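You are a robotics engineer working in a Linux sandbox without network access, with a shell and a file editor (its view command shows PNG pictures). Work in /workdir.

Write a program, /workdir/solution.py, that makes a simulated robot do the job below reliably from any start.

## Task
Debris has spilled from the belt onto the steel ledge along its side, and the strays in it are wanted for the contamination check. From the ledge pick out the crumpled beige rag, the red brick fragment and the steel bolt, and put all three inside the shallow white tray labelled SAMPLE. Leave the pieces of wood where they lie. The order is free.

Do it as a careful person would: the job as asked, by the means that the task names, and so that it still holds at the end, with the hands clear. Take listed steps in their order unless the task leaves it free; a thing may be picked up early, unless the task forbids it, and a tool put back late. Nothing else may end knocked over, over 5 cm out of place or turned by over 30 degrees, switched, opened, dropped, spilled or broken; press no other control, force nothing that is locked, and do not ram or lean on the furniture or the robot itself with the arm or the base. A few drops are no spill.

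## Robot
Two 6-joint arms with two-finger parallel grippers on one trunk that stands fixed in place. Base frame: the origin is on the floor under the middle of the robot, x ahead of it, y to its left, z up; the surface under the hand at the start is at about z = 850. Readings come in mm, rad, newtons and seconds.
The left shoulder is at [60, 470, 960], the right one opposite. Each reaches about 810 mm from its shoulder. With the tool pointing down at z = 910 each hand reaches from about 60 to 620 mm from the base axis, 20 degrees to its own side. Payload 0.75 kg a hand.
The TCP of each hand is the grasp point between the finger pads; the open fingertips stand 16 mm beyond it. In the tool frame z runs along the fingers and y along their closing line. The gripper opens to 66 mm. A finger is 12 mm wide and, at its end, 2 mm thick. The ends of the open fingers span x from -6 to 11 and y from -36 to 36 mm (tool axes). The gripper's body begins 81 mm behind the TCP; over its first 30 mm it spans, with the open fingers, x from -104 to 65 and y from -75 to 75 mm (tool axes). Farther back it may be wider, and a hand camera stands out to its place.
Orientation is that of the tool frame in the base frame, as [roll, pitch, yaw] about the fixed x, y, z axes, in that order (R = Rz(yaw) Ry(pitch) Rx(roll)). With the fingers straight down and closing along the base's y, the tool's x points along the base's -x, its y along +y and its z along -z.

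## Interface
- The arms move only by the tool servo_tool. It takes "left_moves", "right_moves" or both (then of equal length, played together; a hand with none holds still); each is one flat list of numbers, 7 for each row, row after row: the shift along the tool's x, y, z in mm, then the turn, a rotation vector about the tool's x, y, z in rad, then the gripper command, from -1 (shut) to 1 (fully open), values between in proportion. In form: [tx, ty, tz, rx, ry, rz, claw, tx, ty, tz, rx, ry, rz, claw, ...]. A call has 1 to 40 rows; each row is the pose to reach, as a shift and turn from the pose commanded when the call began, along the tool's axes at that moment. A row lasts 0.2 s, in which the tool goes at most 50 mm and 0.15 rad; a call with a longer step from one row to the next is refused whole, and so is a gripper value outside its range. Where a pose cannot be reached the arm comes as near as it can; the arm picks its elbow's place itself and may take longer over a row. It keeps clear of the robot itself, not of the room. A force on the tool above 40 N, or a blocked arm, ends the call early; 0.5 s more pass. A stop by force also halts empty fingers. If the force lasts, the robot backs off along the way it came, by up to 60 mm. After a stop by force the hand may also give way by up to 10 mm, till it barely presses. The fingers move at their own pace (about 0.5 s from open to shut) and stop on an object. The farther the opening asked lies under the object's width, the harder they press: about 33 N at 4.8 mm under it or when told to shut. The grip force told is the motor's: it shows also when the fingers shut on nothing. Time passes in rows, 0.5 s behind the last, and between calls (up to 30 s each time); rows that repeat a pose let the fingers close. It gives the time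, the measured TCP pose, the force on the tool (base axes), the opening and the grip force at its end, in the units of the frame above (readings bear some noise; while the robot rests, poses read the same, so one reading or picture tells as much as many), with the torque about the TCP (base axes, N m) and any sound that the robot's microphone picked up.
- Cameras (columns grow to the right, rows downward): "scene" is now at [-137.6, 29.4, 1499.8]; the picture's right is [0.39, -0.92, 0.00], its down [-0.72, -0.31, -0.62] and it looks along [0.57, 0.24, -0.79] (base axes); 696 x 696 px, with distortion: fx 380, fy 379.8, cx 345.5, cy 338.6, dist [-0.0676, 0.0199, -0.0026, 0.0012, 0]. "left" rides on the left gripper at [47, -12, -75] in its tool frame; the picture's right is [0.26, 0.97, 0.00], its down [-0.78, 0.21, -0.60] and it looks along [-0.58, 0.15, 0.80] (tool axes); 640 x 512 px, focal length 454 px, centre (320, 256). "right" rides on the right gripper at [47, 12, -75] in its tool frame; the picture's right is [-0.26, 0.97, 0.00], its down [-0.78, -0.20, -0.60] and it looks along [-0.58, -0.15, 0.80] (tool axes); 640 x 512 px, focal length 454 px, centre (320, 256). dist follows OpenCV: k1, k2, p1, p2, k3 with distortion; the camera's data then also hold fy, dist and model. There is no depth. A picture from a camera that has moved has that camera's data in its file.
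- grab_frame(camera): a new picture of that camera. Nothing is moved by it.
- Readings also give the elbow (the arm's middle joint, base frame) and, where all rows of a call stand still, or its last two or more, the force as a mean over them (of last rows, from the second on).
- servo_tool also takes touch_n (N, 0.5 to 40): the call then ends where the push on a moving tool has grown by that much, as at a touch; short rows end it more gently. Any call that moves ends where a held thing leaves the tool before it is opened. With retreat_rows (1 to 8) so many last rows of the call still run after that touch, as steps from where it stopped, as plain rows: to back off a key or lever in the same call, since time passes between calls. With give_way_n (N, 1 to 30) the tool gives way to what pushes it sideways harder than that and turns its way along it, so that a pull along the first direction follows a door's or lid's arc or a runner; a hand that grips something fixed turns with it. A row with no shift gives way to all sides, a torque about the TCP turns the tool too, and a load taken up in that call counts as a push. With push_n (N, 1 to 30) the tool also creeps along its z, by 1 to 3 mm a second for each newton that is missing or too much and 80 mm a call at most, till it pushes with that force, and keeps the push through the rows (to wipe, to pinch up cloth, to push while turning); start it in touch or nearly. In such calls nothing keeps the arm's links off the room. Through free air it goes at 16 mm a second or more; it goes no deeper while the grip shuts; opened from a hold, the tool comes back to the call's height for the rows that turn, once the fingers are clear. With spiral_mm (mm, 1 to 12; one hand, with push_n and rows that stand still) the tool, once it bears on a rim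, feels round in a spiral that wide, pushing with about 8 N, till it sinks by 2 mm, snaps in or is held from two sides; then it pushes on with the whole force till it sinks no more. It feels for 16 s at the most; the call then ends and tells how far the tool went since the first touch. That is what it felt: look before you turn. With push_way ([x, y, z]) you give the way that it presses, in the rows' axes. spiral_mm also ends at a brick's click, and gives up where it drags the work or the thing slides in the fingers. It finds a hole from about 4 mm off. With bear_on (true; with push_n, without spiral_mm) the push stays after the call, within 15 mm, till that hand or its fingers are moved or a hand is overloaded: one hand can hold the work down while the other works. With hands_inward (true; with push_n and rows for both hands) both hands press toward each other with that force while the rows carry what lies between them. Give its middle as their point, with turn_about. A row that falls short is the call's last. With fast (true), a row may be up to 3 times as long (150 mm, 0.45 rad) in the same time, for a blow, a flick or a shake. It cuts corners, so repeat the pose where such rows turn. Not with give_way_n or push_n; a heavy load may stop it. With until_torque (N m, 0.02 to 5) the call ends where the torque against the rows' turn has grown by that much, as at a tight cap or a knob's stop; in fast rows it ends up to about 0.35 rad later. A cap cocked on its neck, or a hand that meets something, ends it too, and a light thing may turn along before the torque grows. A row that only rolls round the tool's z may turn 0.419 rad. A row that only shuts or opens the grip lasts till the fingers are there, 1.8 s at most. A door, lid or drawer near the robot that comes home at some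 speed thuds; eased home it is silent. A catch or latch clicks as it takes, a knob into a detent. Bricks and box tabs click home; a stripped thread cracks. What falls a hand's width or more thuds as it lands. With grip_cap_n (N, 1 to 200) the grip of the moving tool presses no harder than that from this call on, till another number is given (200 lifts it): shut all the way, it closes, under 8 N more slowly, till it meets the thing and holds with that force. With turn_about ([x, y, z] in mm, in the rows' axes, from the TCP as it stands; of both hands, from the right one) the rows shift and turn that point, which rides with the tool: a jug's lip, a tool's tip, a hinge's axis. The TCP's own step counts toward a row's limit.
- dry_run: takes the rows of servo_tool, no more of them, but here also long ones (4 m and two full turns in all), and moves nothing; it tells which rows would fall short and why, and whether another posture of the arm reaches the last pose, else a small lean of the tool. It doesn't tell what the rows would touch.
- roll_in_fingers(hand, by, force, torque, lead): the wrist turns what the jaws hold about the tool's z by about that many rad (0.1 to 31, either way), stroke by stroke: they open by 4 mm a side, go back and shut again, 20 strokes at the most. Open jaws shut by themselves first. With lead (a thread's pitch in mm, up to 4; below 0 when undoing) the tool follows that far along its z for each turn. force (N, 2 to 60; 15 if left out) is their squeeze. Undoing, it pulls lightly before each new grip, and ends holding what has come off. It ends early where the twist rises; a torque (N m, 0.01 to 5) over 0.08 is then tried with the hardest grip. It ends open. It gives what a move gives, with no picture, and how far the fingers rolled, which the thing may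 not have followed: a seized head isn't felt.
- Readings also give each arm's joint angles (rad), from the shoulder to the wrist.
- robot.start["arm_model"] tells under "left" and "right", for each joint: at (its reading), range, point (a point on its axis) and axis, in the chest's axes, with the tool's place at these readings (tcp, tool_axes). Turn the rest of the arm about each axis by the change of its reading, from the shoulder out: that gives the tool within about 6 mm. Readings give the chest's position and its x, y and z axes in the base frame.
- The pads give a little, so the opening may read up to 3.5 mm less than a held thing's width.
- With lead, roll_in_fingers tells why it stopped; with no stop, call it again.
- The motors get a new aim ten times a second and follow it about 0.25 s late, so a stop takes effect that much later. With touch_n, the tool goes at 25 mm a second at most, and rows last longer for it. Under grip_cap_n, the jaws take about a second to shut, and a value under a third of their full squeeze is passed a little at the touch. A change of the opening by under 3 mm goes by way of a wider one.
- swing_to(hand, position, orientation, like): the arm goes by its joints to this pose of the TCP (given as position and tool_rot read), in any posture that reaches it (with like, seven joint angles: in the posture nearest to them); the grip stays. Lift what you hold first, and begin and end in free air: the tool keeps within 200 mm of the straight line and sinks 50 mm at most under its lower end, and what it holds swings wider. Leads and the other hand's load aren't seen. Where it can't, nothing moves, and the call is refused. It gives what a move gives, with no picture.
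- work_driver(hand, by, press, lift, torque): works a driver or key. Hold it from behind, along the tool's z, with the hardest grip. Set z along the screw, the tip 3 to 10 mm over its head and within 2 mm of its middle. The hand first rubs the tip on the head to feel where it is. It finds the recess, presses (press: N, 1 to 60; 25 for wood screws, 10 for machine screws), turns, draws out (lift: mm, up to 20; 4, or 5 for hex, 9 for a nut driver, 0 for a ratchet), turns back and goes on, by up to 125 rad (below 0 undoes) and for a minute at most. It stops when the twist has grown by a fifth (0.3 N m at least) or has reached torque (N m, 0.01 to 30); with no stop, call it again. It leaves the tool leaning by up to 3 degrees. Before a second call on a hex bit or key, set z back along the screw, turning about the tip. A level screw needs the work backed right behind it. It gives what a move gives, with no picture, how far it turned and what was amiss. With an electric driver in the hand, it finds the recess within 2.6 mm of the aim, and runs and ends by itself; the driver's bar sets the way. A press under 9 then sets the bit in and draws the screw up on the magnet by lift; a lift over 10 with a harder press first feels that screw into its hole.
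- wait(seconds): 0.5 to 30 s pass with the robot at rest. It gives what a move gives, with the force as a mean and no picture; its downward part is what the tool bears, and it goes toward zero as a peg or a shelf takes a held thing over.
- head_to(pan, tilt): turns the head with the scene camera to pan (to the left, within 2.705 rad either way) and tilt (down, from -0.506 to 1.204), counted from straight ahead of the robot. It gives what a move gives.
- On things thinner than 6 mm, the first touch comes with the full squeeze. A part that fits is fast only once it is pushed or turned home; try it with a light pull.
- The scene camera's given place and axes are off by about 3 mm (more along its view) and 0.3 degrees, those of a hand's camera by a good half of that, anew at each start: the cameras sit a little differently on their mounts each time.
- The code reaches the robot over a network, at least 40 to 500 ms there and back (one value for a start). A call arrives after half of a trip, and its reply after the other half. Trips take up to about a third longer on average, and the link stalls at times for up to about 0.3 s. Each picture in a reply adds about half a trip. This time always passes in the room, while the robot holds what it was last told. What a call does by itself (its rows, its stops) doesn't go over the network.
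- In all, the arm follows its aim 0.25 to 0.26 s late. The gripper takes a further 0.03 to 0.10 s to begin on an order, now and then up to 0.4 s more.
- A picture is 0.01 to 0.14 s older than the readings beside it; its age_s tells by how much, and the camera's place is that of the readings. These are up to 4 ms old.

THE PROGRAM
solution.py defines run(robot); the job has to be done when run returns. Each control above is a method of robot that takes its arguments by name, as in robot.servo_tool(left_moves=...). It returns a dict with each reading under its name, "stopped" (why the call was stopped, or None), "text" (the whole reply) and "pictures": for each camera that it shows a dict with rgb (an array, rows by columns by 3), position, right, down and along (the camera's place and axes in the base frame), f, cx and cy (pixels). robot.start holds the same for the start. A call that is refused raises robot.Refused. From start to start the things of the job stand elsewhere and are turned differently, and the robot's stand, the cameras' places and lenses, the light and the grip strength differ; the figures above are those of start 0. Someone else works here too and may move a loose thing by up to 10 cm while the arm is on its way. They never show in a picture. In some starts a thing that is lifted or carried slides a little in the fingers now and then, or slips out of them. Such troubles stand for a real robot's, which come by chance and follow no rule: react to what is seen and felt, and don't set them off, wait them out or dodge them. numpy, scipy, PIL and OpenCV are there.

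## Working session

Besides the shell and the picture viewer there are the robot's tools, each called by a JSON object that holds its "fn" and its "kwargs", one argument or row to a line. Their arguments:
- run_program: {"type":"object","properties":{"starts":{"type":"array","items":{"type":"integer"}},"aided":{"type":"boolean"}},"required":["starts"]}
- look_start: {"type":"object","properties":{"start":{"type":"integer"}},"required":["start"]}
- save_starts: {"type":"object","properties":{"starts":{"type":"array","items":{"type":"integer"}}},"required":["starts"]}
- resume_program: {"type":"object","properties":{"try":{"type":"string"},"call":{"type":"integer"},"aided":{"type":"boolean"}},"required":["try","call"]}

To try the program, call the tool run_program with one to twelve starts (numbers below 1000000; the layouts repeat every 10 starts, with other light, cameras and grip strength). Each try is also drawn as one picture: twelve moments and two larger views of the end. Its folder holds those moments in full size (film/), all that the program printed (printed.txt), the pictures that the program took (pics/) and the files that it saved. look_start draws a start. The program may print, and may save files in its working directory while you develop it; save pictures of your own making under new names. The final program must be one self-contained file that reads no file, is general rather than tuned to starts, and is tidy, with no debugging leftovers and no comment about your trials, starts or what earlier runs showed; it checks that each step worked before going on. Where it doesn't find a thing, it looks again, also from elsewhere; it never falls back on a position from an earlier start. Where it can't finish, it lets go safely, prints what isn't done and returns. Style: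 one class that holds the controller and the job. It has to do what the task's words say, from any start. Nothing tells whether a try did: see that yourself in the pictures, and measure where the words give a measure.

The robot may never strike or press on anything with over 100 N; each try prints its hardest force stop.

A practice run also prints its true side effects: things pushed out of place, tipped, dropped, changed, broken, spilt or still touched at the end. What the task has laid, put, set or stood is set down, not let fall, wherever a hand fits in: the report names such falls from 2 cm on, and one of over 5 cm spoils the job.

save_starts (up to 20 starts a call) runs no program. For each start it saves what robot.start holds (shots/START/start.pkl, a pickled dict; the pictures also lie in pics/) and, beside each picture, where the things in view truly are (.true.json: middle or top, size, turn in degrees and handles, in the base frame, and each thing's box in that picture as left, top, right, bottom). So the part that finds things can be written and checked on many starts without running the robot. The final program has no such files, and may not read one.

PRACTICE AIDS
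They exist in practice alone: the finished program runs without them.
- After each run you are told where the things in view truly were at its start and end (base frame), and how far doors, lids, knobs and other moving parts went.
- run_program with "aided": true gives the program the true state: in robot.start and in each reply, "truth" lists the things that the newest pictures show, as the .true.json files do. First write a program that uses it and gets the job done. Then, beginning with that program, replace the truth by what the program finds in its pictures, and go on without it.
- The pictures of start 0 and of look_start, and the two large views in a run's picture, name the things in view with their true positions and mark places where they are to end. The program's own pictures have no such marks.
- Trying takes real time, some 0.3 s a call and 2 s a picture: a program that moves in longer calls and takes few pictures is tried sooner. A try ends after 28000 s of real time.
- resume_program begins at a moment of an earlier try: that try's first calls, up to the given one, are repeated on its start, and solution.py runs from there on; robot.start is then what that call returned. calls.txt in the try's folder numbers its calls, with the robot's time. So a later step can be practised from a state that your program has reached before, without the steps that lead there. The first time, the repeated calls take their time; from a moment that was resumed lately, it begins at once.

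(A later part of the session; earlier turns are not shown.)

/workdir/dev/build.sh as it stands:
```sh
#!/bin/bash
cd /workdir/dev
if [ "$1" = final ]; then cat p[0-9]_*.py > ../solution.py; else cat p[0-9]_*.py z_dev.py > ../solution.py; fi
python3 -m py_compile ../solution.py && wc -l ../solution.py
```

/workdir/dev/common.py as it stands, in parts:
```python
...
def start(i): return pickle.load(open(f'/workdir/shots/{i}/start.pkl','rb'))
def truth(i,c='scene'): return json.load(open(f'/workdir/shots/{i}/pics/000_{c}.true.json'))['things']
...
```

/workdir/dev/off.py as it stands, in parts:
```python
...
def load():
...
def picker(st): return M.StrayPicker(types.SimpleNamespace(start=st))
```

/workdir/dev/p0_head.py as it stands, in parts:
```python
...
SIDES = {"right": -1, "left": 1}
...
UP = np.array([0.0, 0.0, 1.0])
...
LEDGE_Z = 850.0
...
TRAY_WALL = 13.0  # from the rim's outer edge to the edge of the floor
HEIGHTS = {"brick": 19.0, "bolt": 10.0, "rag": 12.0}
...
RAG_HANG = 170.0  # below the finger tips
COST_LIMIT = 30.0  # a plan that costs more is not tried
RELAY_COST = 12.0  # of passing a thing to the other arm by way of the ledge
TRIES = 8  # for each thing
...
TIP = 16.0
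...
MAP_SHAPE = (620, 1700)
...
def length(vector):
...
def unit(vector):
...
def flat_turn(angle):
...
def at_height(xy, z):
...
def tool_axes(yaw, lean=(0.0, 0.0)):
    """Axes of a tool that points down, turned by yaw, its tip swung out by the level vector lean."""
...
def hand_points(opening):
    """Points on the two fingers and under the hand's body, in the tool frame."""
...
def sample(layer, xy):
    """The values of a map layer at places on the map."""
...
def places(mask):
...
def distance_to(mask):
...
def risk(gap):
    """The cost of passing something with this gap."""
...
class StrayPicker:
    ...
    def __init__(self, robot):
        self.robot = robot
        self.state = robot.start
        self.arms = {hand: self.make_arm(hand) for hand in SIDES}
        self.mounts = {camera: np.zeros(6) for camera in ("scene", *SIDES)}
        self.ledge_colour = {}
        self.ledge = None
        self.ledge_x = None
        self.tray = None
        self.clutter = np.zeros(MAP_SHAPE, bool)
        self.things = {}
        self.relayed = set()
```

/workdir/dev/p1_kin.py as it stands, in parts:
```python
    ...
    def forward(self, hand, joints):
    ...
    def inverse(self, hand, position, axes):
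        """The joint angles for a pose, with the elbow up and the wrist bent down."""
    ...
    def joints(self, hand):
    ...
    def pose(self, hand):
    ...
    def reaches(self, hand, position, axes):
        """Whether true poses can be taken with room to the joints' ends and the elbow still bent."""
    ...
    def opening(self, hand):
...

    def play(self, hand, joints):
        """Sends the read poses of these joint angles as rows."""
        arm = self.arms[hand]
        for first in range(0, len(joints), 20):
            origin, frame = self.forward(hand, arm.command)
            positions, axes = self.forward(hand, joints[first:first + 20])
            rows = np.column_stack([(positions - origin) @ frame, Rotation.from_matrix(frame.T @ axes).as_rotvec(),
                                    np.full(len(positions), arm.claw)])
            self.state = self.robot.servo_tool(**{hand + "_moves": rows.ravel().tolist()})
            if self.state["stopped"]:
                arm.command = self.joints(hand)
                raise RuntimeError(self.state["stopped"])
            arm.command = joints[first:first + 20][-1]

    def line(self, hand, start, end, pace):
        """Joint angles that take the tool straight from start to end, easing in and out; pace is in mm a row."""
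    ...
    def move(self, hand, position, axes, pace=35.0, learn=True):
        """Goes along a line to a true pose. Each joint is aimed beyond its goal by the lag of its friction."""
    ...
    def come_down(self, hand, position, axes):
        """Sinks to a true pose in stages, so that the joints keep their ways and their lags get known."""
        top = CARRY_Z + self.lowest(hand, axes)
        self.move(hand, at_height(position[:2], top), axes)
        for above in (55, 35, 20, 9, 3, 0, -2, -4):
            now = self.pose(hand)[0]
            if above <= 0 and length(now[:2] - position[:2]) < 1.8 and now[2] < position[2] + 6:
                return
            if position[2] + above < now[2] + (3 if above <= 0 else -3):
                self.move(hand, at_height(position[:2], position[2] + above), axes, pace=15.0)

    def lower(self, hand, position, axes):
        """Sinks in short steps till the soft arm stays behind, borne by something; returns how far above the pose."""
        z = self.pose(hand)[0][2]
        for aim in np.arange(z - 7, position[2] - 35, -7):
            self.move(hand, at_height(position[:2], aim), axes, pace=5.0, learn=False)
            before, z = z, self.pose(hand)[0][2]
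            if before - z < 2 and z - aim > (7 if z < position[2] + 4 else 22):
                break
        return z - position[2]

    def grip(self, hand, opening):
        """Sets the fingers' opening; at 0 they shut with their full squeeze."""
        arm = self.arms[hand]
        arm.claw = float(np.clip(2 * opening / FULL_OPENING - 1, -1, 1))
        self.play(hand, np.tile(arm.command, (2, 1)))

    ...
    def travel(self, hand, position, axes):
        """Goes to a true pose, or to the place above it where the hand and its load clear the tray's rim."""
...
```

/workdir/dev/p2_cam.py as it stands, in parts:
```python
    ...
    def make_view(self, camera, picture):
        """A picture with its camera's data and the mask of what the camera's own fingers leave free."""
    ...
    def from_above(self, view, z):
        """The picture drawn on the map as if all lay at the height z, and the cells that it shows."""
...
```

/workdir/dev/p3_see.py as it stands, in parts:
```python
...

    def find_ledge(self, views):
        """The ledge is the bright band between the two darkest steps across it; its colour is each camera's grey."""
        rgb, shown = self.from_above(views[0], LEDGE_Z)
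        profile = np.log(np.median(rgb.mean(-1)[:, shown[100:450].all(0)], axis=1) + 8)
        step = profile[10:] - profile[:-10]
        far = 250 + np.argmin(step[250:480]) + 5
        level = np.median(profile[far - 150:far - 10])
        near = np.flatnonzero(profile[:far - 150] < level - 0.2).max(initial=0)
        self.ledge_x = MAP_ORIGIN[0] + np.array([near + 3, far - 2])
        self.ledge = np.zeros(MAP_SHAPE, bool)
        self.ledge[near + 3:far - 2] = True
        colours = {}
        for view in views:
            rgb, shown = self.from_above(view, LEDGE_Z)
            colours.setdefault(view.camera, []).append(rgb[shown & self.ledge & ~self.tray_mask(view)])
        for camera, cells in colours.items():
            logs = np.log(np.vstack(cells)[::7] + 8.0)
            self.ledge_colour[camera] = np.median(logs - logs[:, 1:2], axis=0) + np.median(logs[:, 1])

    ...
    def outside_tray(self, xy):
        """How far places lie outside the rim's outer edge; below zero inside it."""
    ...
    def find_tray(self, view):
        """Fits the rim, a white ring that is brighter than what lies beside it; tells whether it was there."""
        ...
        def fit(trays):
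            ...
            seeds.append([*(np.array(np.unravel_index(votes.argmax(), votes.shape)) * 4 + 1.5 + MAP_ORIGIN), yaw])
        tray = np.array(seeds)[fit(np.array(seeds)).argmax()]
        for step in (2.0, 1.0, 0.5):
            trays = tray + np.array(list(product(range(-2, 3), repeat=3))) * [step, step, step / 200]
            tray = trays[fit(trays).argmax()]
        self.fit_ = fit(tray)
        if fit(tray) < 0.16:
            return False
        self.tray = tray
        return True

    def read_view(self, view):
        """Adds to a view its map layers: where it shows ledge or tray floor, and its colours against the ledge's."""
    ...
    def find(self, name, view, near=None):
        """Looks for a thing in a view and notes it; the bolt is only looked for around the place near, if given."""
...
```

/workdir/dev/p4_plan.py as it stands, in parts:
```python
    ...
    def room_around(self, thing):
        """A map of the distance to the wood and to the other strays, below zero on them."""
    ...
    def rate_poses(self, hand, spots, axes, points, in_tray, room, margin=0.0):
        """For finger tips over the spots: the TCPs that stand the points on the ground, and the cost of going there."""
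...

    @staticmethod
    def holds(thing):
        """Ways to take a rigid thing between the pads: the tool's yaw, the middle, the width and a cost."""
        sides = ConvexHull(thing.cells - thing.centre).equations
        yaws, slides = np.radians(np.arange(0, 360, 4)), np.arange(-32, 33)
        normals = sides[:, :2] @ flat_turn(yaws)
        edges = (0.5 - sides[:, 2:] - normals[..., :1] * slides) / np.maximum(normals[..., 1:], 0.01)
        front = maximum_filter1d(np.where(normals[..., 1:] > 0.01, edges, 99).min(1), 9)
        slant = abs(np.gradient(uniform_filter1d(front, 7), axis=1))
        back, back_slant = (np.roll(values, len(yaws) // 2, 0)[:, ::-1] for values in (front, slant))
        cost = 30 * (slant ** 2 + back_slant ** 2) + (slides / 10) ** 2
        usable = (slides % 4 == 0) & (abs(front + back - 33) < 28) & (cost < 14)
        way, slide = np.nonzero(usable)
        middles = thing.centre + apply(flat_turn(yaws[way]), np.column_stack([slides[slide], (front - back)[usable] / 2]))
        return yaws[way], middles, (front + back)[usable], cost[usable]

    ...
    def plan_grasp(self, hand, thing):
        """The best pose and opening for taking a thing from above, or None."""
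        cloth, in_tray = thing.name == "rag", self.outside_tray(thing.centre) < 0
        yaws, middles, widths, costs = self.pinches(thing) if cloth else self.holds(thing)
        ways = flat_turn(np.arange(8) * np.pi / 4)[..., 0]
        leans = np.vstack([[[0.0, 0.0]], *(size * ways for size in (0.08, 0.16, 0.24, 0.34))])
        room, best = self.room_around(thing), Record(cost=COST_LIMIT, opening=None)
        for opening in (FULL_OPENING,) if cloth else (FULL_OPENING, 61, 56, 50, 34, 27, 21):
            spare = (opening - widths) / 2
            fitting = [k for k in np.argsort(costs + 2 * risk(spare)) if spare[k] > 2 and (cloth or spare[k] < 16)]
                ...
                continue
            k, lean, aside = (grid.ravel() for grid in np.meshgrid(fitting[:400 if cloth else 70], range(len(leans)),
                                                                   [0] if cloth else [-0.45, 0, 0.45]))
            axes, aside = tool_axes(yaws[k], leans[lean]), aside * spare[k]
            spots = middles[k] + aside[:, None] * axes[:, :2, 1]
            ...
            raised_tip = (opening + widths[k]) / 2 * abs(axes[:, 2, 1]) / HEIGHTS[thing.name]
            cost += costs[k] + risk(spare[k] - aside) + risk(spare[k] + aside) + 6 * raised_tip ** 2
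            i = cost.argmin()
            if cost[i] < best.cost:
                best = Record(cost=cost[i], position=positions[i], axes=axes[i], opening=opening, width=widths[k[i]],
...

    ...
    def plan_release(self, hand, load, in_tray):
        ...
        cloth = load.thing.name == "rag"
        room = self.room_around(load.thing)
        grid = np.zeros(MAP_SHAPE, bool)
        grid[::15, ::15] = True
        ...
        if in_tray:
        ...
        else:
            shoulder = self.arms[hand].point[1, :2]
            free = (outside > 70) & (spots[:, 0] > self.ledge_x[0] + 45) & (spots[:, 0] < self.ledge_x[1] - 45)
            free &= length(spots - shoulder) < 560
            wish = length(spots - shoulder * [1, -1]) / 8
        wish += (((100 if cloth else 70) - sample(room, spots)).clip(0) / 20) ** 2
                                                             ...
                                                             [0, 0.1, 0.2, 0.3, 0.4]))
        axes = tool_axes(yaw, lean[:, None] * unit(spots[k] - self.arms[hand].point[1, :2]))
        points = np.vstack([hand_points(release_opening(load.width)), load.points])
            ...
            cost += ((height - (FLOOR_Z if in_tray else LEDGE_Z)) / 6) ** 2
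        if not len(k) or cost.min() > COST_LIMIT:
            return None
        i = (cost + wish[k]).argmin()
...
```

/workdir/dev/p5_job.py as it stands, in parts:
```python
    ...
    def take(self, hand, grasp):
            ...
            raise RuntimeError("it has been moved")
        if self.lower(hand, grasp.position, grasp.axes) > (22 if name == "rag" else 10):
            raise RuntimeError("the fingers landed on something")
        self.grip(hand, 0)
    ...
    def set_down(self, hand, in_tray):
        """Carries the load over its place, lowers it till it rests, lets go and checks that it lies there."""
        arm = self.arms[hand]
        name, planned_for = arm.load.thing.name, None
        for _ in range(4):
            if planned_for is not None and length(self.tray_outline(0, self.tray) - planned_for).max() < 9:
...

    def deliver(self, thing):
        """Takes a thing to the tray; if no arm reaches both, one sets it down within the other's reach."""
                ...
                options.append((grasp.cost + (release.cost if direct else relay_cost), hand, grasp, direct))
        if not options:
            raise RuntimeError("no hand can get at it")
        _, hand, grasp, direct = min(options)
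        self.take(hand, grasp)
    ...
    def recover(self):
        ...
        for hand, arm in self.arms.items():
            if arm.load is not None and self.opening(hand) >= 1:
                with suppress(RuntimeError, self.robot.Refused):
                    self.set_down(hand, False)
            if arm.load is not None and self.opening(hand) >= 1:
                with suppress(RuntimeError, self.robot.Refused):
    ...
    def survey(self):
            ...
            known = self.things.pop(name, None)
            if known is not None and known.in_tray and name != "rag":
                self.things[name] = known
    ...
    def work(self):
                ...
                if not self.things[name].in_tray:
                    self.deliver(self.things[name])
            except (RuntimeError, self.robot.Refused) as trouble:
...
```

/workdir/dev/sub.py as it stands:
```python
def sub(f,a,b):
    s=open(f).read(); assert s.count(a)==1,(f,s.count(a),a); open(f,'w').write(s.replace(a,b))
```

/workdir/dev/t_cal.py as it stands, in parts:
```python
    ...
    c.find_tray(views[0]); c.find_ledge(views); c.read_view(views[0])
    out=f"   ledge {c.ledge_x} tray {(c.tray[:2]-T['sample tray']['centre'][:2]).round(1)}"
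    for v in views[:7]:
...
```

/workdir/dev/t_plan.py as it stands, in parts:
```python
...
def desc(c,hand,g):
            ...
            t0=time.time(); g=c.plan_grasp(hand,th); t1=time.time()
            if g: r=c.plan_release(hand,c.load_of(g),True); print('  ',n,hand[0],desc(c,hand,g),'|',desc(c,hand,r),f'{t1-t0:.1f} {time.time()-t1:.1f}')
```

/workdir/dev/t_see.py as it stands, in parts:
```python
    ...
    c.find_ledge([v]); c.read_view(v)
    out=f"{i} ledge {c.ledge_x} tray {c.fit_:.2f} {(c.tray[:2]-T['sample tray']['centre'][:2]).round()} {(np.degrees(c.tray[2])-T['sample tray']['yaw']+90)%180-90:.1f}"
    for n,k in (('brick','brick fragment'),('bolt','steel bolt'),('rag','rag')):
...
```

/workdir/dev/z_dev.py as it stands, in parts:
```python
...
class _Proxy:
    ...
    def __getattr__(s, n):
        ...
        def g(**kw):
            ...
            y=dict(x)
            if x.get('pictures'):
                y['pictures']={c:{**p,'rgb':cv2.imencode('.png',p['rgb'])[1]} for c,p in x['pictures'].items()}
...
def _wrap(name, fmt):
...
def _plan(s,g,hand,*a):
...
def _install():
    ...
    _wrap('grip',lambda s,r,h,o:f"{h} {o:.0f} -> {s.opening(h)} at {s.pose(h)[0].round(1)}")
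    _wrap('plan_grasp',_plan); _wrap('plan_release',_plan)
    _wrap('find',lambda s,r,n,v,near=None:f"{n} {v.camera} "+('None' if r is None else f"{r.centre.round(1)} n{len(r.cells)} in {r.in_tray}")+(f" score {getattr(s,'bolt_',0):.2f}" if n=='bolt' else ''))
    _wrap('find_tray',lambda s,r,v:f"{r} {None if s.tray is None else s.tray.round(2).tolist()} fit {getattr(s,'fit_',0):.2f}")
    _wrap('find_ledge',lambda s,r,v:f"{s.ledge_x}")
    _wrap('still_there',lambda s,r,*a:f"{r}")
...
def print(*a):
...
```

View /tmp/a.png

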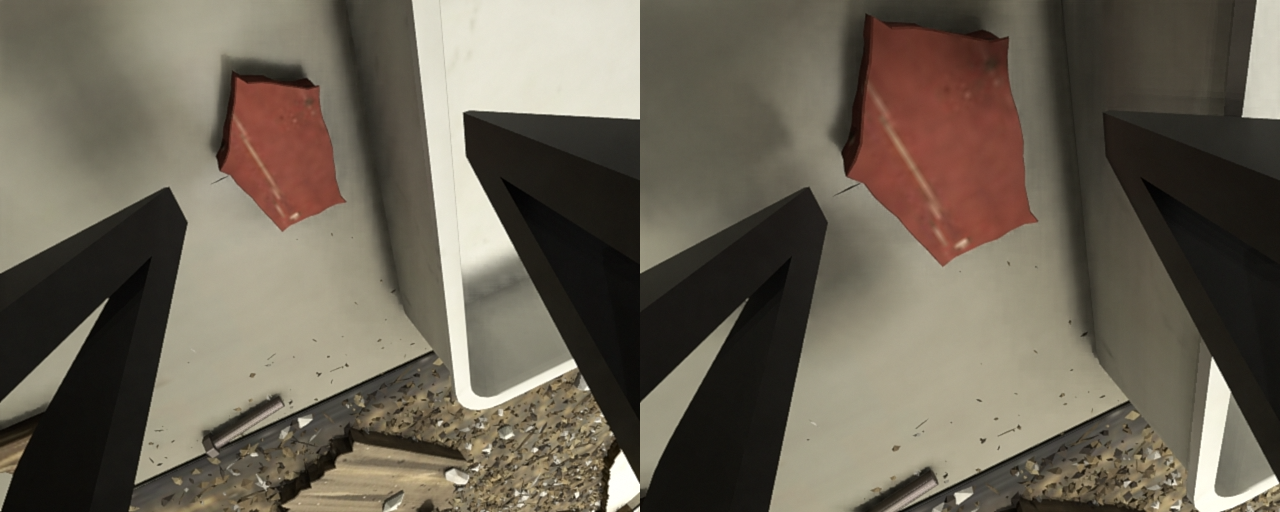

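```bash
cd /workdir/dev; python3 - <<'EOF'
from sub import sub
def between(f,a,b,new):
    s=open(f).read(); i=s.index(a); j=s.index(b,i); open(f,'w').write(s[:i]+new+s[j:])
between('p1_kin.py','    def lower(self','    def grip(self','''    def lower(self, hand, position, axes, press=-2.0):
        """Sinks in short steps till the soft arm stays behind, borne by something, and then aims only press mm
        deeper than it stands; returns how far above the pose that is."""
        arm = self.arms[hand]
        aim = z = self.pose(hand)[0][2]
        while aim > position[2] - 35:
            aim -= 6 if aim > position[2] + 9 else 3
            self.move(hand, at_height(position[:2], aim), axes, pace=5.0, learn=False)
            before, z = z, self.pose(hand)[0][2]
            if before - z < 1.2 and z - aim > (3.5 if z < position[2] + 3 else 8):
                break
        deep, eased = self.inverse(hand, at_height([position[:2]] * 2, [aim, z - press]), np.array([axes] * 2))
        self.play(hand, self.line(hand, arm.command, arm.command + eased - deep, 5.0))
        return z - position[2]

''')
sub('p1_kin.py','def play(self, hand, joints):','def play(self, hand, joints, **options):')
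sub('p1_kin.py','rows.ravel().tolist()})','rows.ravel().tolist()}, **options)')
between('p3_see.py','    def find_ledge(self','        colours = {}','''    def find_ledge(self, views):
        """The ledge is the bright band before the darkest straight step; its colour is each camera's grey."""
        rgb, shown = self.from_above(views[0], LEDGE_Z)
        grey, columns = np.log(rgb.mean(-1) + 8), np.flatnonzero(shown[100:450].all(0))
        shifts = np.rint(np.outer(np.linspace(-0.04, 0.04, 21), np.arange(MAP_SHAPE[1]) - MAP_SHAPE[1] / 2)).astype(int)
        rows = np.arange(MAP_SHAPE[0])[:, None]
        bands = (grey[(rows[:490] + shift[columns]).clip(0), columns] for shift in shifts)
        steps = np.array([(band[256:] - band[250:-6]).clip(-0.4, 0).mean(-1) for band in bands])
        best, far = np.add(np.unravel_index(steps.argmin(), steps.shape), [0, 253])
        profile = np.median(grey[(rows[:far] + shifts[best, columns]).clip(0), columns], axis=1)
        near = np.flatnonzero(profile[:-150] < np.median(profile[-150:]) - 0.2).max(initial=0)
        self.ledge = (rows - shifts[best] > near + 3) & (rows - shifts[best] < far - 2)
''')
sub('p0_head.py','''        self.ledge_x = None
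''','')
sub('z_dev.py','f"{s.ledge_x}"','" ".join(str(np.flatnonzero(s.ledge[:,k])[[0,-1]]+120) for k in (450,850,1250))')
sub('p4_plan.py','''            free = (outside > 70) & (spots[:, 0] > self.ledge_x[0] + 45) & (spots[:, 0] < self.ledge_x[1] - 45)
            free &= length(spots - shoulder) < 560
''','''            free = (outside > 70) & (sample(distance_to(~self.ledge), spots) > 42) & (length(spots - shoulder) < 560)
''')
sub('p4_plan.py','''        if not len(k) or cost.min() > COST_LIMIT:
''','''        if not in_tray:
            cost += 3 * abs((axes[:, :2, 1] * unit(spots[k] - shoulder * [1, -1])).sum(-1))
        if not len(k) or cost.min() > COST_LIMIT:
''')
sub('p4_plan.py','''            shoulder = self.arms[hand].point[1, :2]
''','')
sub('p4_plan.py','''        room = self.room_around(load.thing)
''','''        room, shoulder = self.room_around(load.thing), self.arms[hand].point[1, :2]
''')
sub('p4_plan.py','unit(spots[k] - self.arms[hand].point[1, :2])','unit(spots[k] - shoulder)')
sub('p4_plan.py','''risk(spare[k] + aside) + 6 * raised_tip ** 2
''','''risk(spare[k] + aside)
            cost += 6 * raised_tip ** 2 + 40 * (raised_tip - 0.4).clip(0)
''')
sub('p4_plan.py','usable = (slides % 4 == 0) &','usable = (slides % 4 == 0) & (abs(slides) <= 20) &')
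sub('p4_plan.py','''        ways = flat_turn(np.arange(8) * np.pi / 4)[..., 0]
        leans = np.vstack([[[0.0, 0.0]], *(size * ways for size in (0.08, 0.16, 0.24, 0.34))])
''','')
sub('p4_plan.py','range(len(leans))','range(len(LEANS))')
sub('p4_plan.py','leans[lean]','LEANS[lean]')
sub('p0_head.py','''COST_LIMIT = 30.0  # a plan that costs more is not tried
''','''COMPASS = np.array([[np.cos(angle), np.sin(angle)] for angle in np.arange(16) * np.pi / 8])
LEANS = np.vstack([[[0.0, 0.0]], *(size * COMPASS[::2] for size in (0.08, 0.16, 0.24, 0.34))])
COST_LIMIT = 22.0  # a plan that costs more is not tried
TIGHT_COST = 10.0  # a thing whose grasp costs more is first slid into the open
''')
sub('p4_plan.py','''    @staticmethod
    def load_of(grasp):''','''    def plan_slide(self, hand, thing):
        """A pose with the shut finger tips on a thing, and the way that slides it into more room; or None."""
        room, depth = self.room_around(thing), distance_to(~self.ledge)
        ways = np.vstack([[[0.0, 0.0]], 25 * COMPASS, 40 * COMPASS])
        cells = thing.cells[::5] + ways[:, None] * np.array([0.3, 0.6, 1])[:, None, None, None]
        gaps = np.minimum(self.outside_tray(cells) - 50, np.minimum(sample(room, cells), sample(depth, cells)) * 2 - 40)
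        gaps = gaps.min(-1).clip(max=0)
        gain = np.where(gaps.min(0) >= gaps[0, 0], gaps[-1] - gaps[0, 0], 0) - length(ways) / 5
        way = ways[gain.argmax()]
        inner = distance_to(~thing.mask)
        spots = places(inner > 0.45 * inner.max())
        spots = spots[::len(spots) // 25 + 1]
        k, yaw, lean = (grid.ravel() for grid in np.meshgrid(range(len(spots)), np.radians(np.arange(0, 360, 30)),
                                                             range(len(LEANS))))
        axes = tool_axes(yaw, LEANS[lean])
        points = np.vstack([hand_points(0), [0, 0, TIP + HEIGHTS[thing.name]]])
        positions, cost = self.rate_poses(hand, spots[k], axes, points, False, room, margin=3.0)
        cost += (length(spots[k] - thing.centre) / 10) ** 2
        cost[~self.reaches(hand, positions + at_height(way, 0.0), axes)] = np.inf
        i = cost.argmin()
        if gain.max() < 3 or cost[i] > COST_LIMIT:
            return None
        return Record(cost=cost[i], position=positions[i], axes=axes[i], way=way)

    @staticmethod
    def load_of(grasp):''')
sub('p5_job.py','''        if self.lower(hand, grasp.position, grasp.axes) > (22 if name == "rag" else 10):
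''','''        if self.lower(hand, grasp.position, grasp.axes, 2.0 if name == "rag" else -2.0) > (22 if name == "rag" else 10):
''')
sub('p5_job.py','''    def deliver(self, thing):''','''    def make_room(self, thing):
        """Slides a thing that is hemmed in into the open, with the finger tips on its top; tells whether it tried."""
        options = [(slide.cost, hand, slide) for hand in SIDES if (slide := self.plan_slide(hand, thing))]
        if not options:
            return False
        _, hand, slide = min(options)
        arm = self.arms[hand]
        self.travel(hand, slide.position, slide.axes)
        self.grip(hand, 0)
        self.come_down(hand, slide.position + UP * 15, slide.axes)
        if abs(self.lower(hand, slide.position, slide.axes, 3.0)) > 7:
            raise RuntimeError("the finger tips did not land on it")
        position, axes = self.forward(hand, arm.command)
        end = self.inverse(hand, position + at_height(slide.way, 0.0), axes)
        self.play(hand, self.line(hand, arm.command, end, 4.0), push_n=10, push_way=(-UP @ axes).tolist())
        arm.command = self.joints(hand)
        return True

    def deliver(self, thing):''')
sub('p5_job.py','''        if not options:
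            raise RuntimeError("no hand can get at it")
''','''        tight = all(grasp.cost > TIGHT_COST for _, _, grasp, _ in options)
        if tight and may_slide and thing.name != "rag" and self.make_room(thing):
            return
        if not options:
            raise RuntimeError("no hand can get at it")
''')
sub('p5_job.py','def deliver(self, thing):','def deliver(self, thing, may_slide):')
sub('p5_job.py','self.deliver(self.things[name])','self.deliver(self.things[name], may_slide=tries[name] % 3 != 0)')
sub('z_dev.py',"_wrap('plan_grasp',_plan);","_wrap('plan_slide',lambda s,g,h,t:_plan(s,g,h)+(f' way {g.way.round()}' if g else '')); _wrap('make_room',lambda s,r,t:str(r)); _wrap('plan_grasp',_plan);")
EOF
cat > t_ledge.py <<'EOF'
from lg import *
from t_plan import desc
for i in list(range(0,20)):
    st=start(i); c=picker(st); T={t['name']:t for k in ('left','right','scene') for t in truth(i,k)}
    v=c.make_view('scene',st['pictures']['scene']); c.find_tray(v); t0=time.time(); c.find_ledge([v]); t1=time.time()
    print(i," ".join(str(np.flatnonzero(c.ledge[:,k])[[0,-1]]+120) for k in (450,850,1250)),(c.tray[:2]-T['sample tray']['centre'][:2]).round(),f"{(np.degrees(c.tray[2])-T['sample tray']['yaw']+90)%180-90:.1f}",f'{t1-t0:.1f}')
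    if i in (3,4,5,13):
        c.read_view(v)
        for n in ('brick','bolt','rag'): c.find(n,v)
        for n in ('brick','bolt'):
            g=c.plan_slide('right',c.things[n]); print('   ',n,desc(c,'right',c.plan_grasp('right',c.things[n])),'| slide',desc(c,'right',g),g.way if g else '')
EOF
python3 t_ledge.py 2>&1 | grep -v Warn; ./build.sh
```

```text
0 [223 511] [223 511] [223 511] [8. 1.] 0.6 0.4
1 [206 491] [208 493] [210 495] [-8.  2.] -0.1 0.4
2 [215 502] [218 505] [221 508] [1. 1.] -0.1 0.4
3 [217 505] [219 507] [221 509] [ 2. -2.] 0.1 0.3
    brick None | slide c0.7 p[328. -63. 885.] lean 5 ytilt 0 roll -0.6 elb 1.45 [-15.31 -36.96]
    bolt c1.5 p[ 486. -138.  866.] lean 0 ytilt 0 roll -1.1 elb 1.05 op 34 w 11 off [0. 0.] sl 0 | slide c0.1 p[ 489. -136.  876.] lean 0 ytilt 0 roll 0.1 elb 1.01 [-9.57 23.1 ]
4 [214 503] [214 503] [214 503] [-2. -2.] 0.4 0.4
    brick c1.3 p[ 338. -125.  866.] lean 0 ytilt 0 roll 0.2 elb 1.63 op 66.0 w 44 off [0. 0.] sl 5 | slide None 
    bolt c8.1 p[384. -52. 870.] lean 19 ytilt 9 roll 1.0 elb 1.18 op 34 w 11 off [0. 0.] sl 12 | slide c1.3 p[368. -46. 876.] lean 9 ytilt 0 roll -0.7 elb 1.33 [ -0. -25.]
5 [210 495] [212 497] [214 499] [-4.  3.] 0.0 0.3
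    brick c5.4 p[233. -96. 870.] lean 14 ytilt 5 roll 0.9 elb 1.97 op 66.0 w 43 off [0. 0.] sl 4 | slide c0.1 p[240. -93. 885.] lean 0 ytilt 0 roll 0.1 elb 1.73 [ 28.28 -28.28]
    bolt c1.0 p[ 353. -167.  866.] lean 0 ytilt 0 roll -0.2 elb 1.74 op 34 w 11 off [0. 0.] sl 0 | slide None 
6 [209 496] [211 498] [213 500] [-6.  5.] -0.6 0.4
7 [214 503] [214 503] [214 503] [-1.  2.] -0.1 0.4
8 [218 505] [220 507] [222 509] [2. 0.] -0.4 0.3
9 [212 496] [217 501] [222 506] [-0.  6.] 0.1 0.4
10 [213 501] [215 503] [217 505] [-0. -5.] -0.1 0.5
11 [210 496] [208 494] [206 492] [-8. -2.] 0.6 0.4
12 [213 499] [215 501] [217 503] [-1.  0.] 0.0 0.4
13 [221 511] [221 511] [221 511] [4. 4.] -0.1 0.3
    brick c15.6 p[327. -66. 871.] lean 9 ytilt 9 roll 0.9 elb 1.56 op 56 w 44 off [ 0.  -2.7] sl 5 | slide c0.4 p[331. -60. 885.] lean 5 ytilt 5 roll 0.9 elb 1.43 [ -0. -25.]
    bolt c1.7 p[ 491. -135.  866.] lean 0 ytilt 0 roll 2.1 elb 1.01 op 34 w 11 off [0. 0.] sl 0 | slide c0.2 p[ 490. -134.  876.] lean 0 ytilt 0 roll 1.2 elb 1.00 [-9.57 23.1 ]
14 [223 516] [225 518] [227 520] [11.  5.] 0.1 0.3
15 [213 503] [215 505] [217 507] [-2.  1.] -0.4 0.4
16 [219 512] [219 512] [219 512] [5. 2.] -0.4 0.3
17 [214 505] [212 503] [210 501] [-3.  2.] 0.1 0.4
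18 [218 505] [216 503] [214 501] [-0. -5.] 0.0 0.4
19 [218 505] [218 505] [218 505] [2. 0.] -0.0 0.3
1063 ../solution.py
```

{"fn": "run_program", "kwargs": {
  "starts": [3,6,4],
  "aided": true
}}

```text
start 3: the program ran to its end; ended at 428 s after 222 calls; force stops 0; side effects: none; picture: runs/010_start3/film.png
truly, at the start (base frame, mm): brick fragment middle [321.0, -62.0, 859.0], turned 6.0 degrees; sample tray middle [350.0, 150.0, 887.0], turned -90.0 degrees; steel bolt middle [488.0, -135.0, 856.0], turned -80.0 degrees; rag middle [353.0, 448.0, 861.0], its own corners [[345.0, 475.0, 851.0], [293.0, 423.0, 851.0], [259.0, 393.0, 851.0], [485.0, 457.0, 851.0]], 46% lying open; chipboard sample middle [301.0, -220.0, 857.0], turned -90.0 degrees; plastic tray middle [355.0, -740.0, 887.0], turned -90.0 degrees; weathered wood sample middle [430.0, -230.0, 857.0], turned -90.0 degrees; weathered splinter middle [607.0, -421.0, 892.0], turned -127.0 degrees; pine splinter middle [608.0, 300.0, 853.0], turned -34.0 degrees; chipboard chip middle [598.0, -388.0, 868.0], turned -130.0 degrees; plaster lump middle [624.0, 142.0, 856.0], turned -47.0 degrees; pine splinter middle [622.0, -522.0, 867.0], turned -3.0 degrees; pine splinter middle [607.0, 378.0, 853.0], turned -48.0 degrees
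truly, at the end (base frame, mm): brick fragment middle [313.0, 50.0, 863.0], turned -93.0 degrees; sample tray middle [319.0, 155.0, 887.0], turned -91.0 degrees; steel bolt middle [251.0, 49.0, 860.0], turned 2.0 degrees; rag middle [343.0, 198.0, 865.0], its own corners [[375.0, 192.0, 856.0], [276.0, 221.0, 855.0], [292.0, 260.0, 855.0], [420.0, 124.0, 856.0]], 31% lying open; pine sample middle [300.0, 610.0, 857.0], turned -90.0 degrees; chipboard sample middle [301.0, -220.0, 857.0], turned -90.0 degrees; plastic tray middle [355.0, -740.0, 887.0], turned -90.0 degrees; weathered wood sample middle [430.0, -230.0, 857.0], turned -90.0 degrees; weathered splinter middle [607.0, -421.0, 892.0], turned -127.0 degrees; chipboard chip middle [598.0, -388.0, 868.0], turned -130.0 degrees; pine splinter middle [612.0, 438.0, 852.0], turned -66.0 degrees; pine splinter middle [622.0, -522.0, 867.0], turned -3.0 degrees; pine splinter middle [607.0, 378.0, 853.0], turned -48.0 degrees; pine splinter middle [599.0, 607.0, 852.0], turned -90.0 degrees; pine splinter middle [626.0, -355.0, 868.0], turned -103.0 degrees; pine splinter middle [608.0, 300.0, 853.0], turned -34.0 degrees
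The brick, the bolt and the rag are in the tray.

start 6: the program ran to its end; ended at 514 s after 242 calls; force stops 0; side effects: none; picture: runs/010_start6/film.png
truly, at the start (base frame, mm): brick fragment middle [260.0, -86.0, 859.0], turned -94.0 degrees; sample tray middle [335.0, 206.0, 887.0], turned -81.0 degrees; steel bolt middle [373.0, -181.0, 856.0], turned 6.0 degrees; rag middle [353.0, 498.0, 861.0], its own corners [[345.0, 525.0, 851.0], [293.0, 473.0, 851.0], [259.0, 443.0, 851.0], [485.0, 507.0, 851.0]], 46% lying open; plastic tray middle [355.0, -690.0, 887.0], turned -90.0 degrees; pine splinter middle [608.0, 350.0, 853.0], turned -34.0 degrees; plaster lump middle [624.0, 192.0, 856.0], turned -47.0 degrees; pine splinter middle [607.0, 428.0, 853.0], turned -48.0 degrees; weathered splinter middle [607.0, -371.0, 892.0], turned -127.0 degrees; chipboard sample middle [301.0, -170.0, 857.0], turned -90.0 degrees; pine splinter middle [622.0, -472.0, 867.0], turned -3.0 degrees; chipboard chip middle [598.0, -338.0, 868.0], turned -130.0 degrees; weathered wood sample middle [430.0, -180.0, 857.0], turned -90.0 degrees
truly, at the end (base frame, mm): brick fragment middle [326.0, 105.0, 863.0], turned -74.0 degrees; sample tray middle [335.0, 206.0, 887.0], turned -81.0 degrees; steel bolt middle [410.0, 137.0, 860.0], turned -178.0 degrees; rag middle [329.0, 236.0, 865.0], its own corners [[343.0, 209.0, 854.0], [277.0, 255.0, 855.0], [234.0, 261.0, 855.0], [428.0, 192.0, 856.0]], 30% lying open; pine sample middle [300.0, 660.0, 857.0], turned -90.0 degrees; plastic tray middle [355.0, -690.0, 887.0], turned -90.0 degrees; chipboard sample middle [301.0, -170.0, 857.0], turned -90.0 degrees; weathered splinter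 middle [607.0, -371.0, 892.0], turned -127.0 degrees; pine splinter middle [607.0, 428.0, 853.0], turned -48.0 degrees; pine splinter middle [612.0, 488.0, 852.0], turned -66.0 degrees; pine splinter middle [622.0, -472.0, 867.0], turned -3.0 degrees; weathered wood sample middle [430.0, -180.0, 857.0], turned -90.0 degrees; chipboard chip middle [598.0, -338.0, 868.0], turned -130.0 degrees; pine splinter middle [608.0, 350.0, 853.0], turned -34.0 degrees; pine splinter middle [599.0, 657.0, 852.0], turned -90.0 degrees; pine splinter middle [654.0, 530.0, 852.0], turned -38.0 degrees
The brick, the bolt and the rag are in the tray.

start 4: the program ran to its end; ended at 406 s after 202 calls; force stops 0; side effects: none; picture: runs/010_start4/film.png
truly, at the start (base frame, mm): brick fragment middle [339.0, -120.0, 859.0], turned 45.0 degrees; sample tray middle [343.0, 163.0, 887.0], turned -87.0 degrees; steel bolt middle [370.0, -42.0, 856.0], turned -16.0 degrees; rag middle [353.0, 448.0, 861.0], its own corners [[345.0, 475.0, 851.0], [293.0, 423.0, 851.0], [259.0, 393.0, 851.0], [485.0, 457.0, 851.0]], 46% lying open; pine splinter middle [608.0, 300.0, 853.0], turned -34.0 degrees; pine splinter middle [607.0, 378.0, 853.0], turned -48.0 degrees; chipboard sample middle [301.0, -220.0, 857.0], turned -90.0 degrees; plastic tray middle [355.0, -740.0, 887.0], turned -90.0 degrees; pine sample middle [300.0, 610.0, 857.0], turned -90.0 degrees; pine splinter middle [612.0, 438.0, 852.0], turned -66.0 degrees; weathered wood sample middle [430.0, -230.0, 857.0], turned -90.0 degrees; weathered splinter middle [607.0, -421.0, 892.0], turned -127.0 degrees; plaster lump middle [624.0, 142.0, 856.0], turned -47.0 degrees; chipboard chip middle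 [598.0, -388.0, 868.0], turned -130.0 degrees; pine splinter middle [622.0, -522.0, 867.0], turned -3.0 degrees
truly, at the end (base frame, mm): brick fragment middle [324.0, 55.0, 863.0], turned -72.0 degrees; sample tray middle [340.0, 160.0, 887.0], turned -87.0 degrees; steel bolt middle [298.0, 120.0, 860.0], turned -175.0 degrees; rag middle [317.0, 220.0, 865.0], its own corners [[308.0, 212.0, 854.0], [270.0, 258.0, 855.0], [219.0, 236.0, 855.0], [373.0, 118.0, 857.0]], 32% lying open; pine sample middle [300.0, 610.0, 857.0], turned -90.0 degrees; chipboard sample middle [301.0, -220.0, 857.0], turned -90.0 degrees; plastic tray middle [355.0, -740.0, 887.0], turned -90.0 degrees; weathered wood sample middle [430.0, -230.0, 857.0], turned -90.0 degrees; weathered splinter middle [607.0, -421.0, 892.0], turned -127.0 degrees; chipboard chip middle [598.0, -388.0, 868.0], turned -130.0 degrees; pine splinter middle [612.0, 438.0, 852.0], turned -66.0 degrees; pine splinter middle [607.0, 378.0, 853.0], turned -48.0 degrees; pine splinter middle [622.0, -522.0, 867.0], turned -3.0 degrees; pine splinter middle [599.0, 607.0, 852.0], turned -90.0 degrees; pine splinter middle [626.0, -355.0, 868.0], turned -103.0 degrees; pine splinter middle [608.0, 300.0, 853.0], turned -34.0 degrees
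The brick, the bolt and the rag are in the tray.
```

```bash
cd /workdir/dev; cat > tr.py <<'EOF'
import pickle,sys,numpy as np
def moves(run,names=('sample tray','brick fragment','steel bolt','rag','pine sample','chipboard sample','weathered wood sample')):
    st,log=pickle.load(open(f'/workdir/runs/{run}/log.pkl','rb')); last={}
    for k,(n,kw,y) in enumerate(log):
        if isinstance(y,dict) and n=='grab_frame':
            for t in y.get('truth',[]):
                if t['name'] in names:
                    p=np.array(t['centre'])
                    if t['name'] in last and abs(p-last[t['name']][1]).max()>1.5: print('  ',last[t['name']][0],'->',k+1,t['name'],last[t['name']][1],p,t.get('yaw'),t.get('tilt'))
                    last[t['name']]=(k+1,p)
if __name__=='__main__':
    for r in sys.argv[1:]: print(r); moves(r)
EOF
python3 tr.py 010_start3 010_start4; grep -E 'find_tray|plan_|lower|make_room|grip .* (0|[12].) ->' ../runs/010_start3/trace.txt | cut -c1-140
```

```text
010_start3
   29 -> 31 sample tray [350. 150. 887.] [320. 150. 887.] -90.0 0
   45 -> 68 brick fragment [321. -62. 859.] [305. -97. 859.] 4.0 0
   80 -> 94 brick fragment [305. -97. 859.] [313.  47. 958.] -92.0 5
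   94 -> 112 brick fragment [313.  47. 958.] [312.  46. 863.] -92.0 0
   132 -> 144 steel bolt [ 488. -135.  856.] [250.  48. 956.] 3.0 30
   144 -> 146 steel bolt [250.  48. 956.] [264.  94. 959.] 2.0 41
   146 -> 148 steel bolt [264.  94. 959.] [250.  48. 956.] 3.0 30
   148 -> 166 brick fragment [312.  46. 863.] [313.  50. 863.] -93.0 0
   148 -> 166 sample tray [319. 150. 887.] [319. 155. 887.] -91.0 0
   148 -> 166 steel bolt [250.  48. 956.] [251.  49. 860.] 2.0 30
   182 -> 200 rag [353. 448. 861.] [ 323.  168. 1081.] None None
   200 -> 222 rag [ 323.  168. 1081.] [343. 198. 865.] None None
010_start4
   56 -> 70 brick fragment [ 339. -120.  859.] [325.  57. 966.] -70.0 11
   70 -> 89 brick fragment [325.  57. 966.] [325.  57. 863.] -73.0 0
   70 -> 89 sample tray [343. 163. 887.] [340. 161. 887.] -87.0 0
   109 -> 123 steel bolt [370. -42. 856.] [298. 123. 964.] -173.0 25
   123 -> 144 brick fragment [325.  57. 863.] [324.  55. 863.] -72.0 0
   123 -> 144 steel bolt [298. 123. 964.] [298. 120. 860.] -175.0 30
   161 -> 179 rag [353. 448. 861.] [ 325.  220. 1096.] None None
   179 -> 202 rag [ 325.  220. 1096.] [317. 220. 865.] None None
[43 84s] find_tray True [324.5, 144.5, 1.55] fit 0.53
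[45 88s] find_tray True [324.5, 144.5, 1.55] fit 0.53
[45 88s] plan_grasp right c20.4 p[314. -75. 873.] lean 19 ytilt 8 roll 0.8 op 66.0 w 48 off [ 1.5 -3.8]
[45 88s] plan_release right c3.3 p[314.  44. 887.] lean 6 ytilt -2 roll -0.3
[45 88s] plan_grasp left None
[45 88s] plan_slide right c0.6 p[327. -68. 885.] lean 5 ytilt 0 roll -0.6 way [-15. -37.]
[45 88s] plan_slide left c8.7 p[310. -68. 884.] lean 14 ytilt -10 roll 1.2 way [-15. -37.]
[48 102s] grip right 0 -> 0.0 at [327.4 -65.4 967.8]
[60 120s] lower right left 2.1 at [327.1 -67.4 887.1]
[61 124s] make_room True
[62 125s] grip right 16 -> 16.1 at [315.2 -96.2 888. ]
[68 138s] find_tray True [324.5, 144.5, 1.55] fit 0.53
[68 138s] plan_grasp right c2.3 p[ 307. -103.  866.] lean 0 ytilt 0 roll 1.1 op 66.0 w 45 off [0. 0.]
[68 138s] plan_release right c3.7 p[314.  44. 873.] lean 6 ytilt 2 roll 2.9
[68 138s] plan_grasp left None
[72 152s] plan_grasp right c2.6 p[ 304. -102.  866.] lean 0 ytilt 0 roll 1.1 op 66.0 w 49 off [0. 0.]
[89 178s] lower right left 1.4 at [ 303.5 -101.6  867.5]
[90 180s] grip right 0 -> 50.2 at [ 302.6 -102.6  868.2]
[91 182s] plan_release right c3.3 p[314.  44. 874.] lean 6 ytilt 2 roll 2.9
[94 192s] find_tray True [325.5, 143.0, 1.54] fit 0.46
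[108 216s] lower right left -0.4 at [314.9  43.2 873.2]
[119 239s] find_tray True [324.0, 143.5, 1.54] fit 0.53
[119 239s] plan_grasp right c1.4 p[ 487. -143.  866.] lean 0 ytilt 0 roll -1.1 op 34 w 10 off [0. 0.]
[119 239s] plan_release right c2.3 p[255.  45. 870.] lean 0 ytilt 0 roll -1.9
[119 239s] plan_grasp left None
[124 254s] plan_grasp right c1.1 p[ 489. -144.  866.] lean 0 ytilt 0 roll -1.0 op 34 w 11 off [0. 0.]
[139 278s] lower right left 1.4 at [ 487.9 -144.2  867.6]
[140 279s] grip right 0 -> 6.9 at [ 488.3 -144.4  867.6]
[141 282s] plan_release right c1.8 p[255.  45. 870.] lean 0 ytilt 0 roll -1.9
[144 289s] find_tray True [328.5, 145.0, 1.58] fit 0.39
[144 289s] plan_release right c3.9 p[269.  87. 873.] lean 11 ytilt -11 roll -1.9
[146 292s] find_tray True [324.5, 145.0, 1.54] fit 0.38
[146 292s] plan_release right c2.0 p[255.  45. 870.] lean 0 ytilt 0 roll -1.9
[148 296s] find_tray True [324.0, 145.5, 1.55] fit 0.38
[162 318s] lower right left 2.0 at [255.4  43.4 872.4]
[163 319s] grip right 27 -> 26.0 at [255.8  43.8 872.3]
[172 339s] find_tray True [324.5, 148.5, 1.54] fit 0.54
[172 339s] plan_grasp right None
[172 339s] plan_grasp left c0.0 p[372. 432. 866.] lean 0 ytilt 0 roll 0.1 op 66.0 w 5 off [0. 0.]
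[172 339s] plan_release left c0.1 p[330. 165. 873.] lean 0 ytilt 0 roll 0.1
[175 346s] plan_grasp left c0.2 p[372. 420. 866.] lean 0 ytilt 0 roll 0.1 op 66.0 w 5 off [0. 0.]
[195 376s] lower left left 4.2 at [376.  419.8 870.4]
[196 379s] grip left 0 -> 3.3 at [375.4 420.5 870.7]
[198 385s] plan_release left c0.0 p[330. 165. 873.] lean 0 ytilt 0 roll 0.1
[200 390s] find_tray True [325.0, 147.5, 1.54] fit 0.44
[214 415s] lower left left 4.2 at [330.  165.9 877.4]
[222 428s] find_tray True [324.5, 148.0, 1.54] fit 0.54
```

```bash
cd /workdir/dev; python3 - <<'EOF'
from sub import sub
sub('p3_see.py','''        self.tray = tray
        return True
''','''        if self.tray is None or fit(tray) > fit(self.tray) + 0.025:
            self.tray = tray
        return True
''')
sub('p1_kin.py','''                self.move(hand, at_height(position[:2], position[2] + above), axes, pace=15.0)
''','''                self.move(hand, at_height(position[:2], position[2] + above), axes, pace=15.0)
                if above < 30 and self.pose(hand)[0][2] > position[2] + above + 14:
                    raise RuntimeError("something is in the way")
''')
sub('p5_job.py','''            if arm.load is not None and self.opening(hand) >= 1:
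                with suppress(RuntimeError, self.robot.Refused):
                    self.set_down(hand, False)
''','''            for in_tray in (True, False):
                if arm.load is not None and self.opening(hand) >= 1:
                    with suppress(RuntimeError, self.robot.Refused):
                        self.set_down(hand, in_tray)
''')
sub('p5_job.py','''            if known is not None and known.in_tray and name != "rag":''','''            if known is not None and name != "rag" and self.outside_tray(known.centre) < -TRAY_WALL:''')
sub('p5_job.py','''        name, planned_for = arm.load.thing.name, None
''','''        name, planned_for = arm.load.thing.name, None
''')
EOF
./build.sh
```

```text
1067 ../solution.py
```

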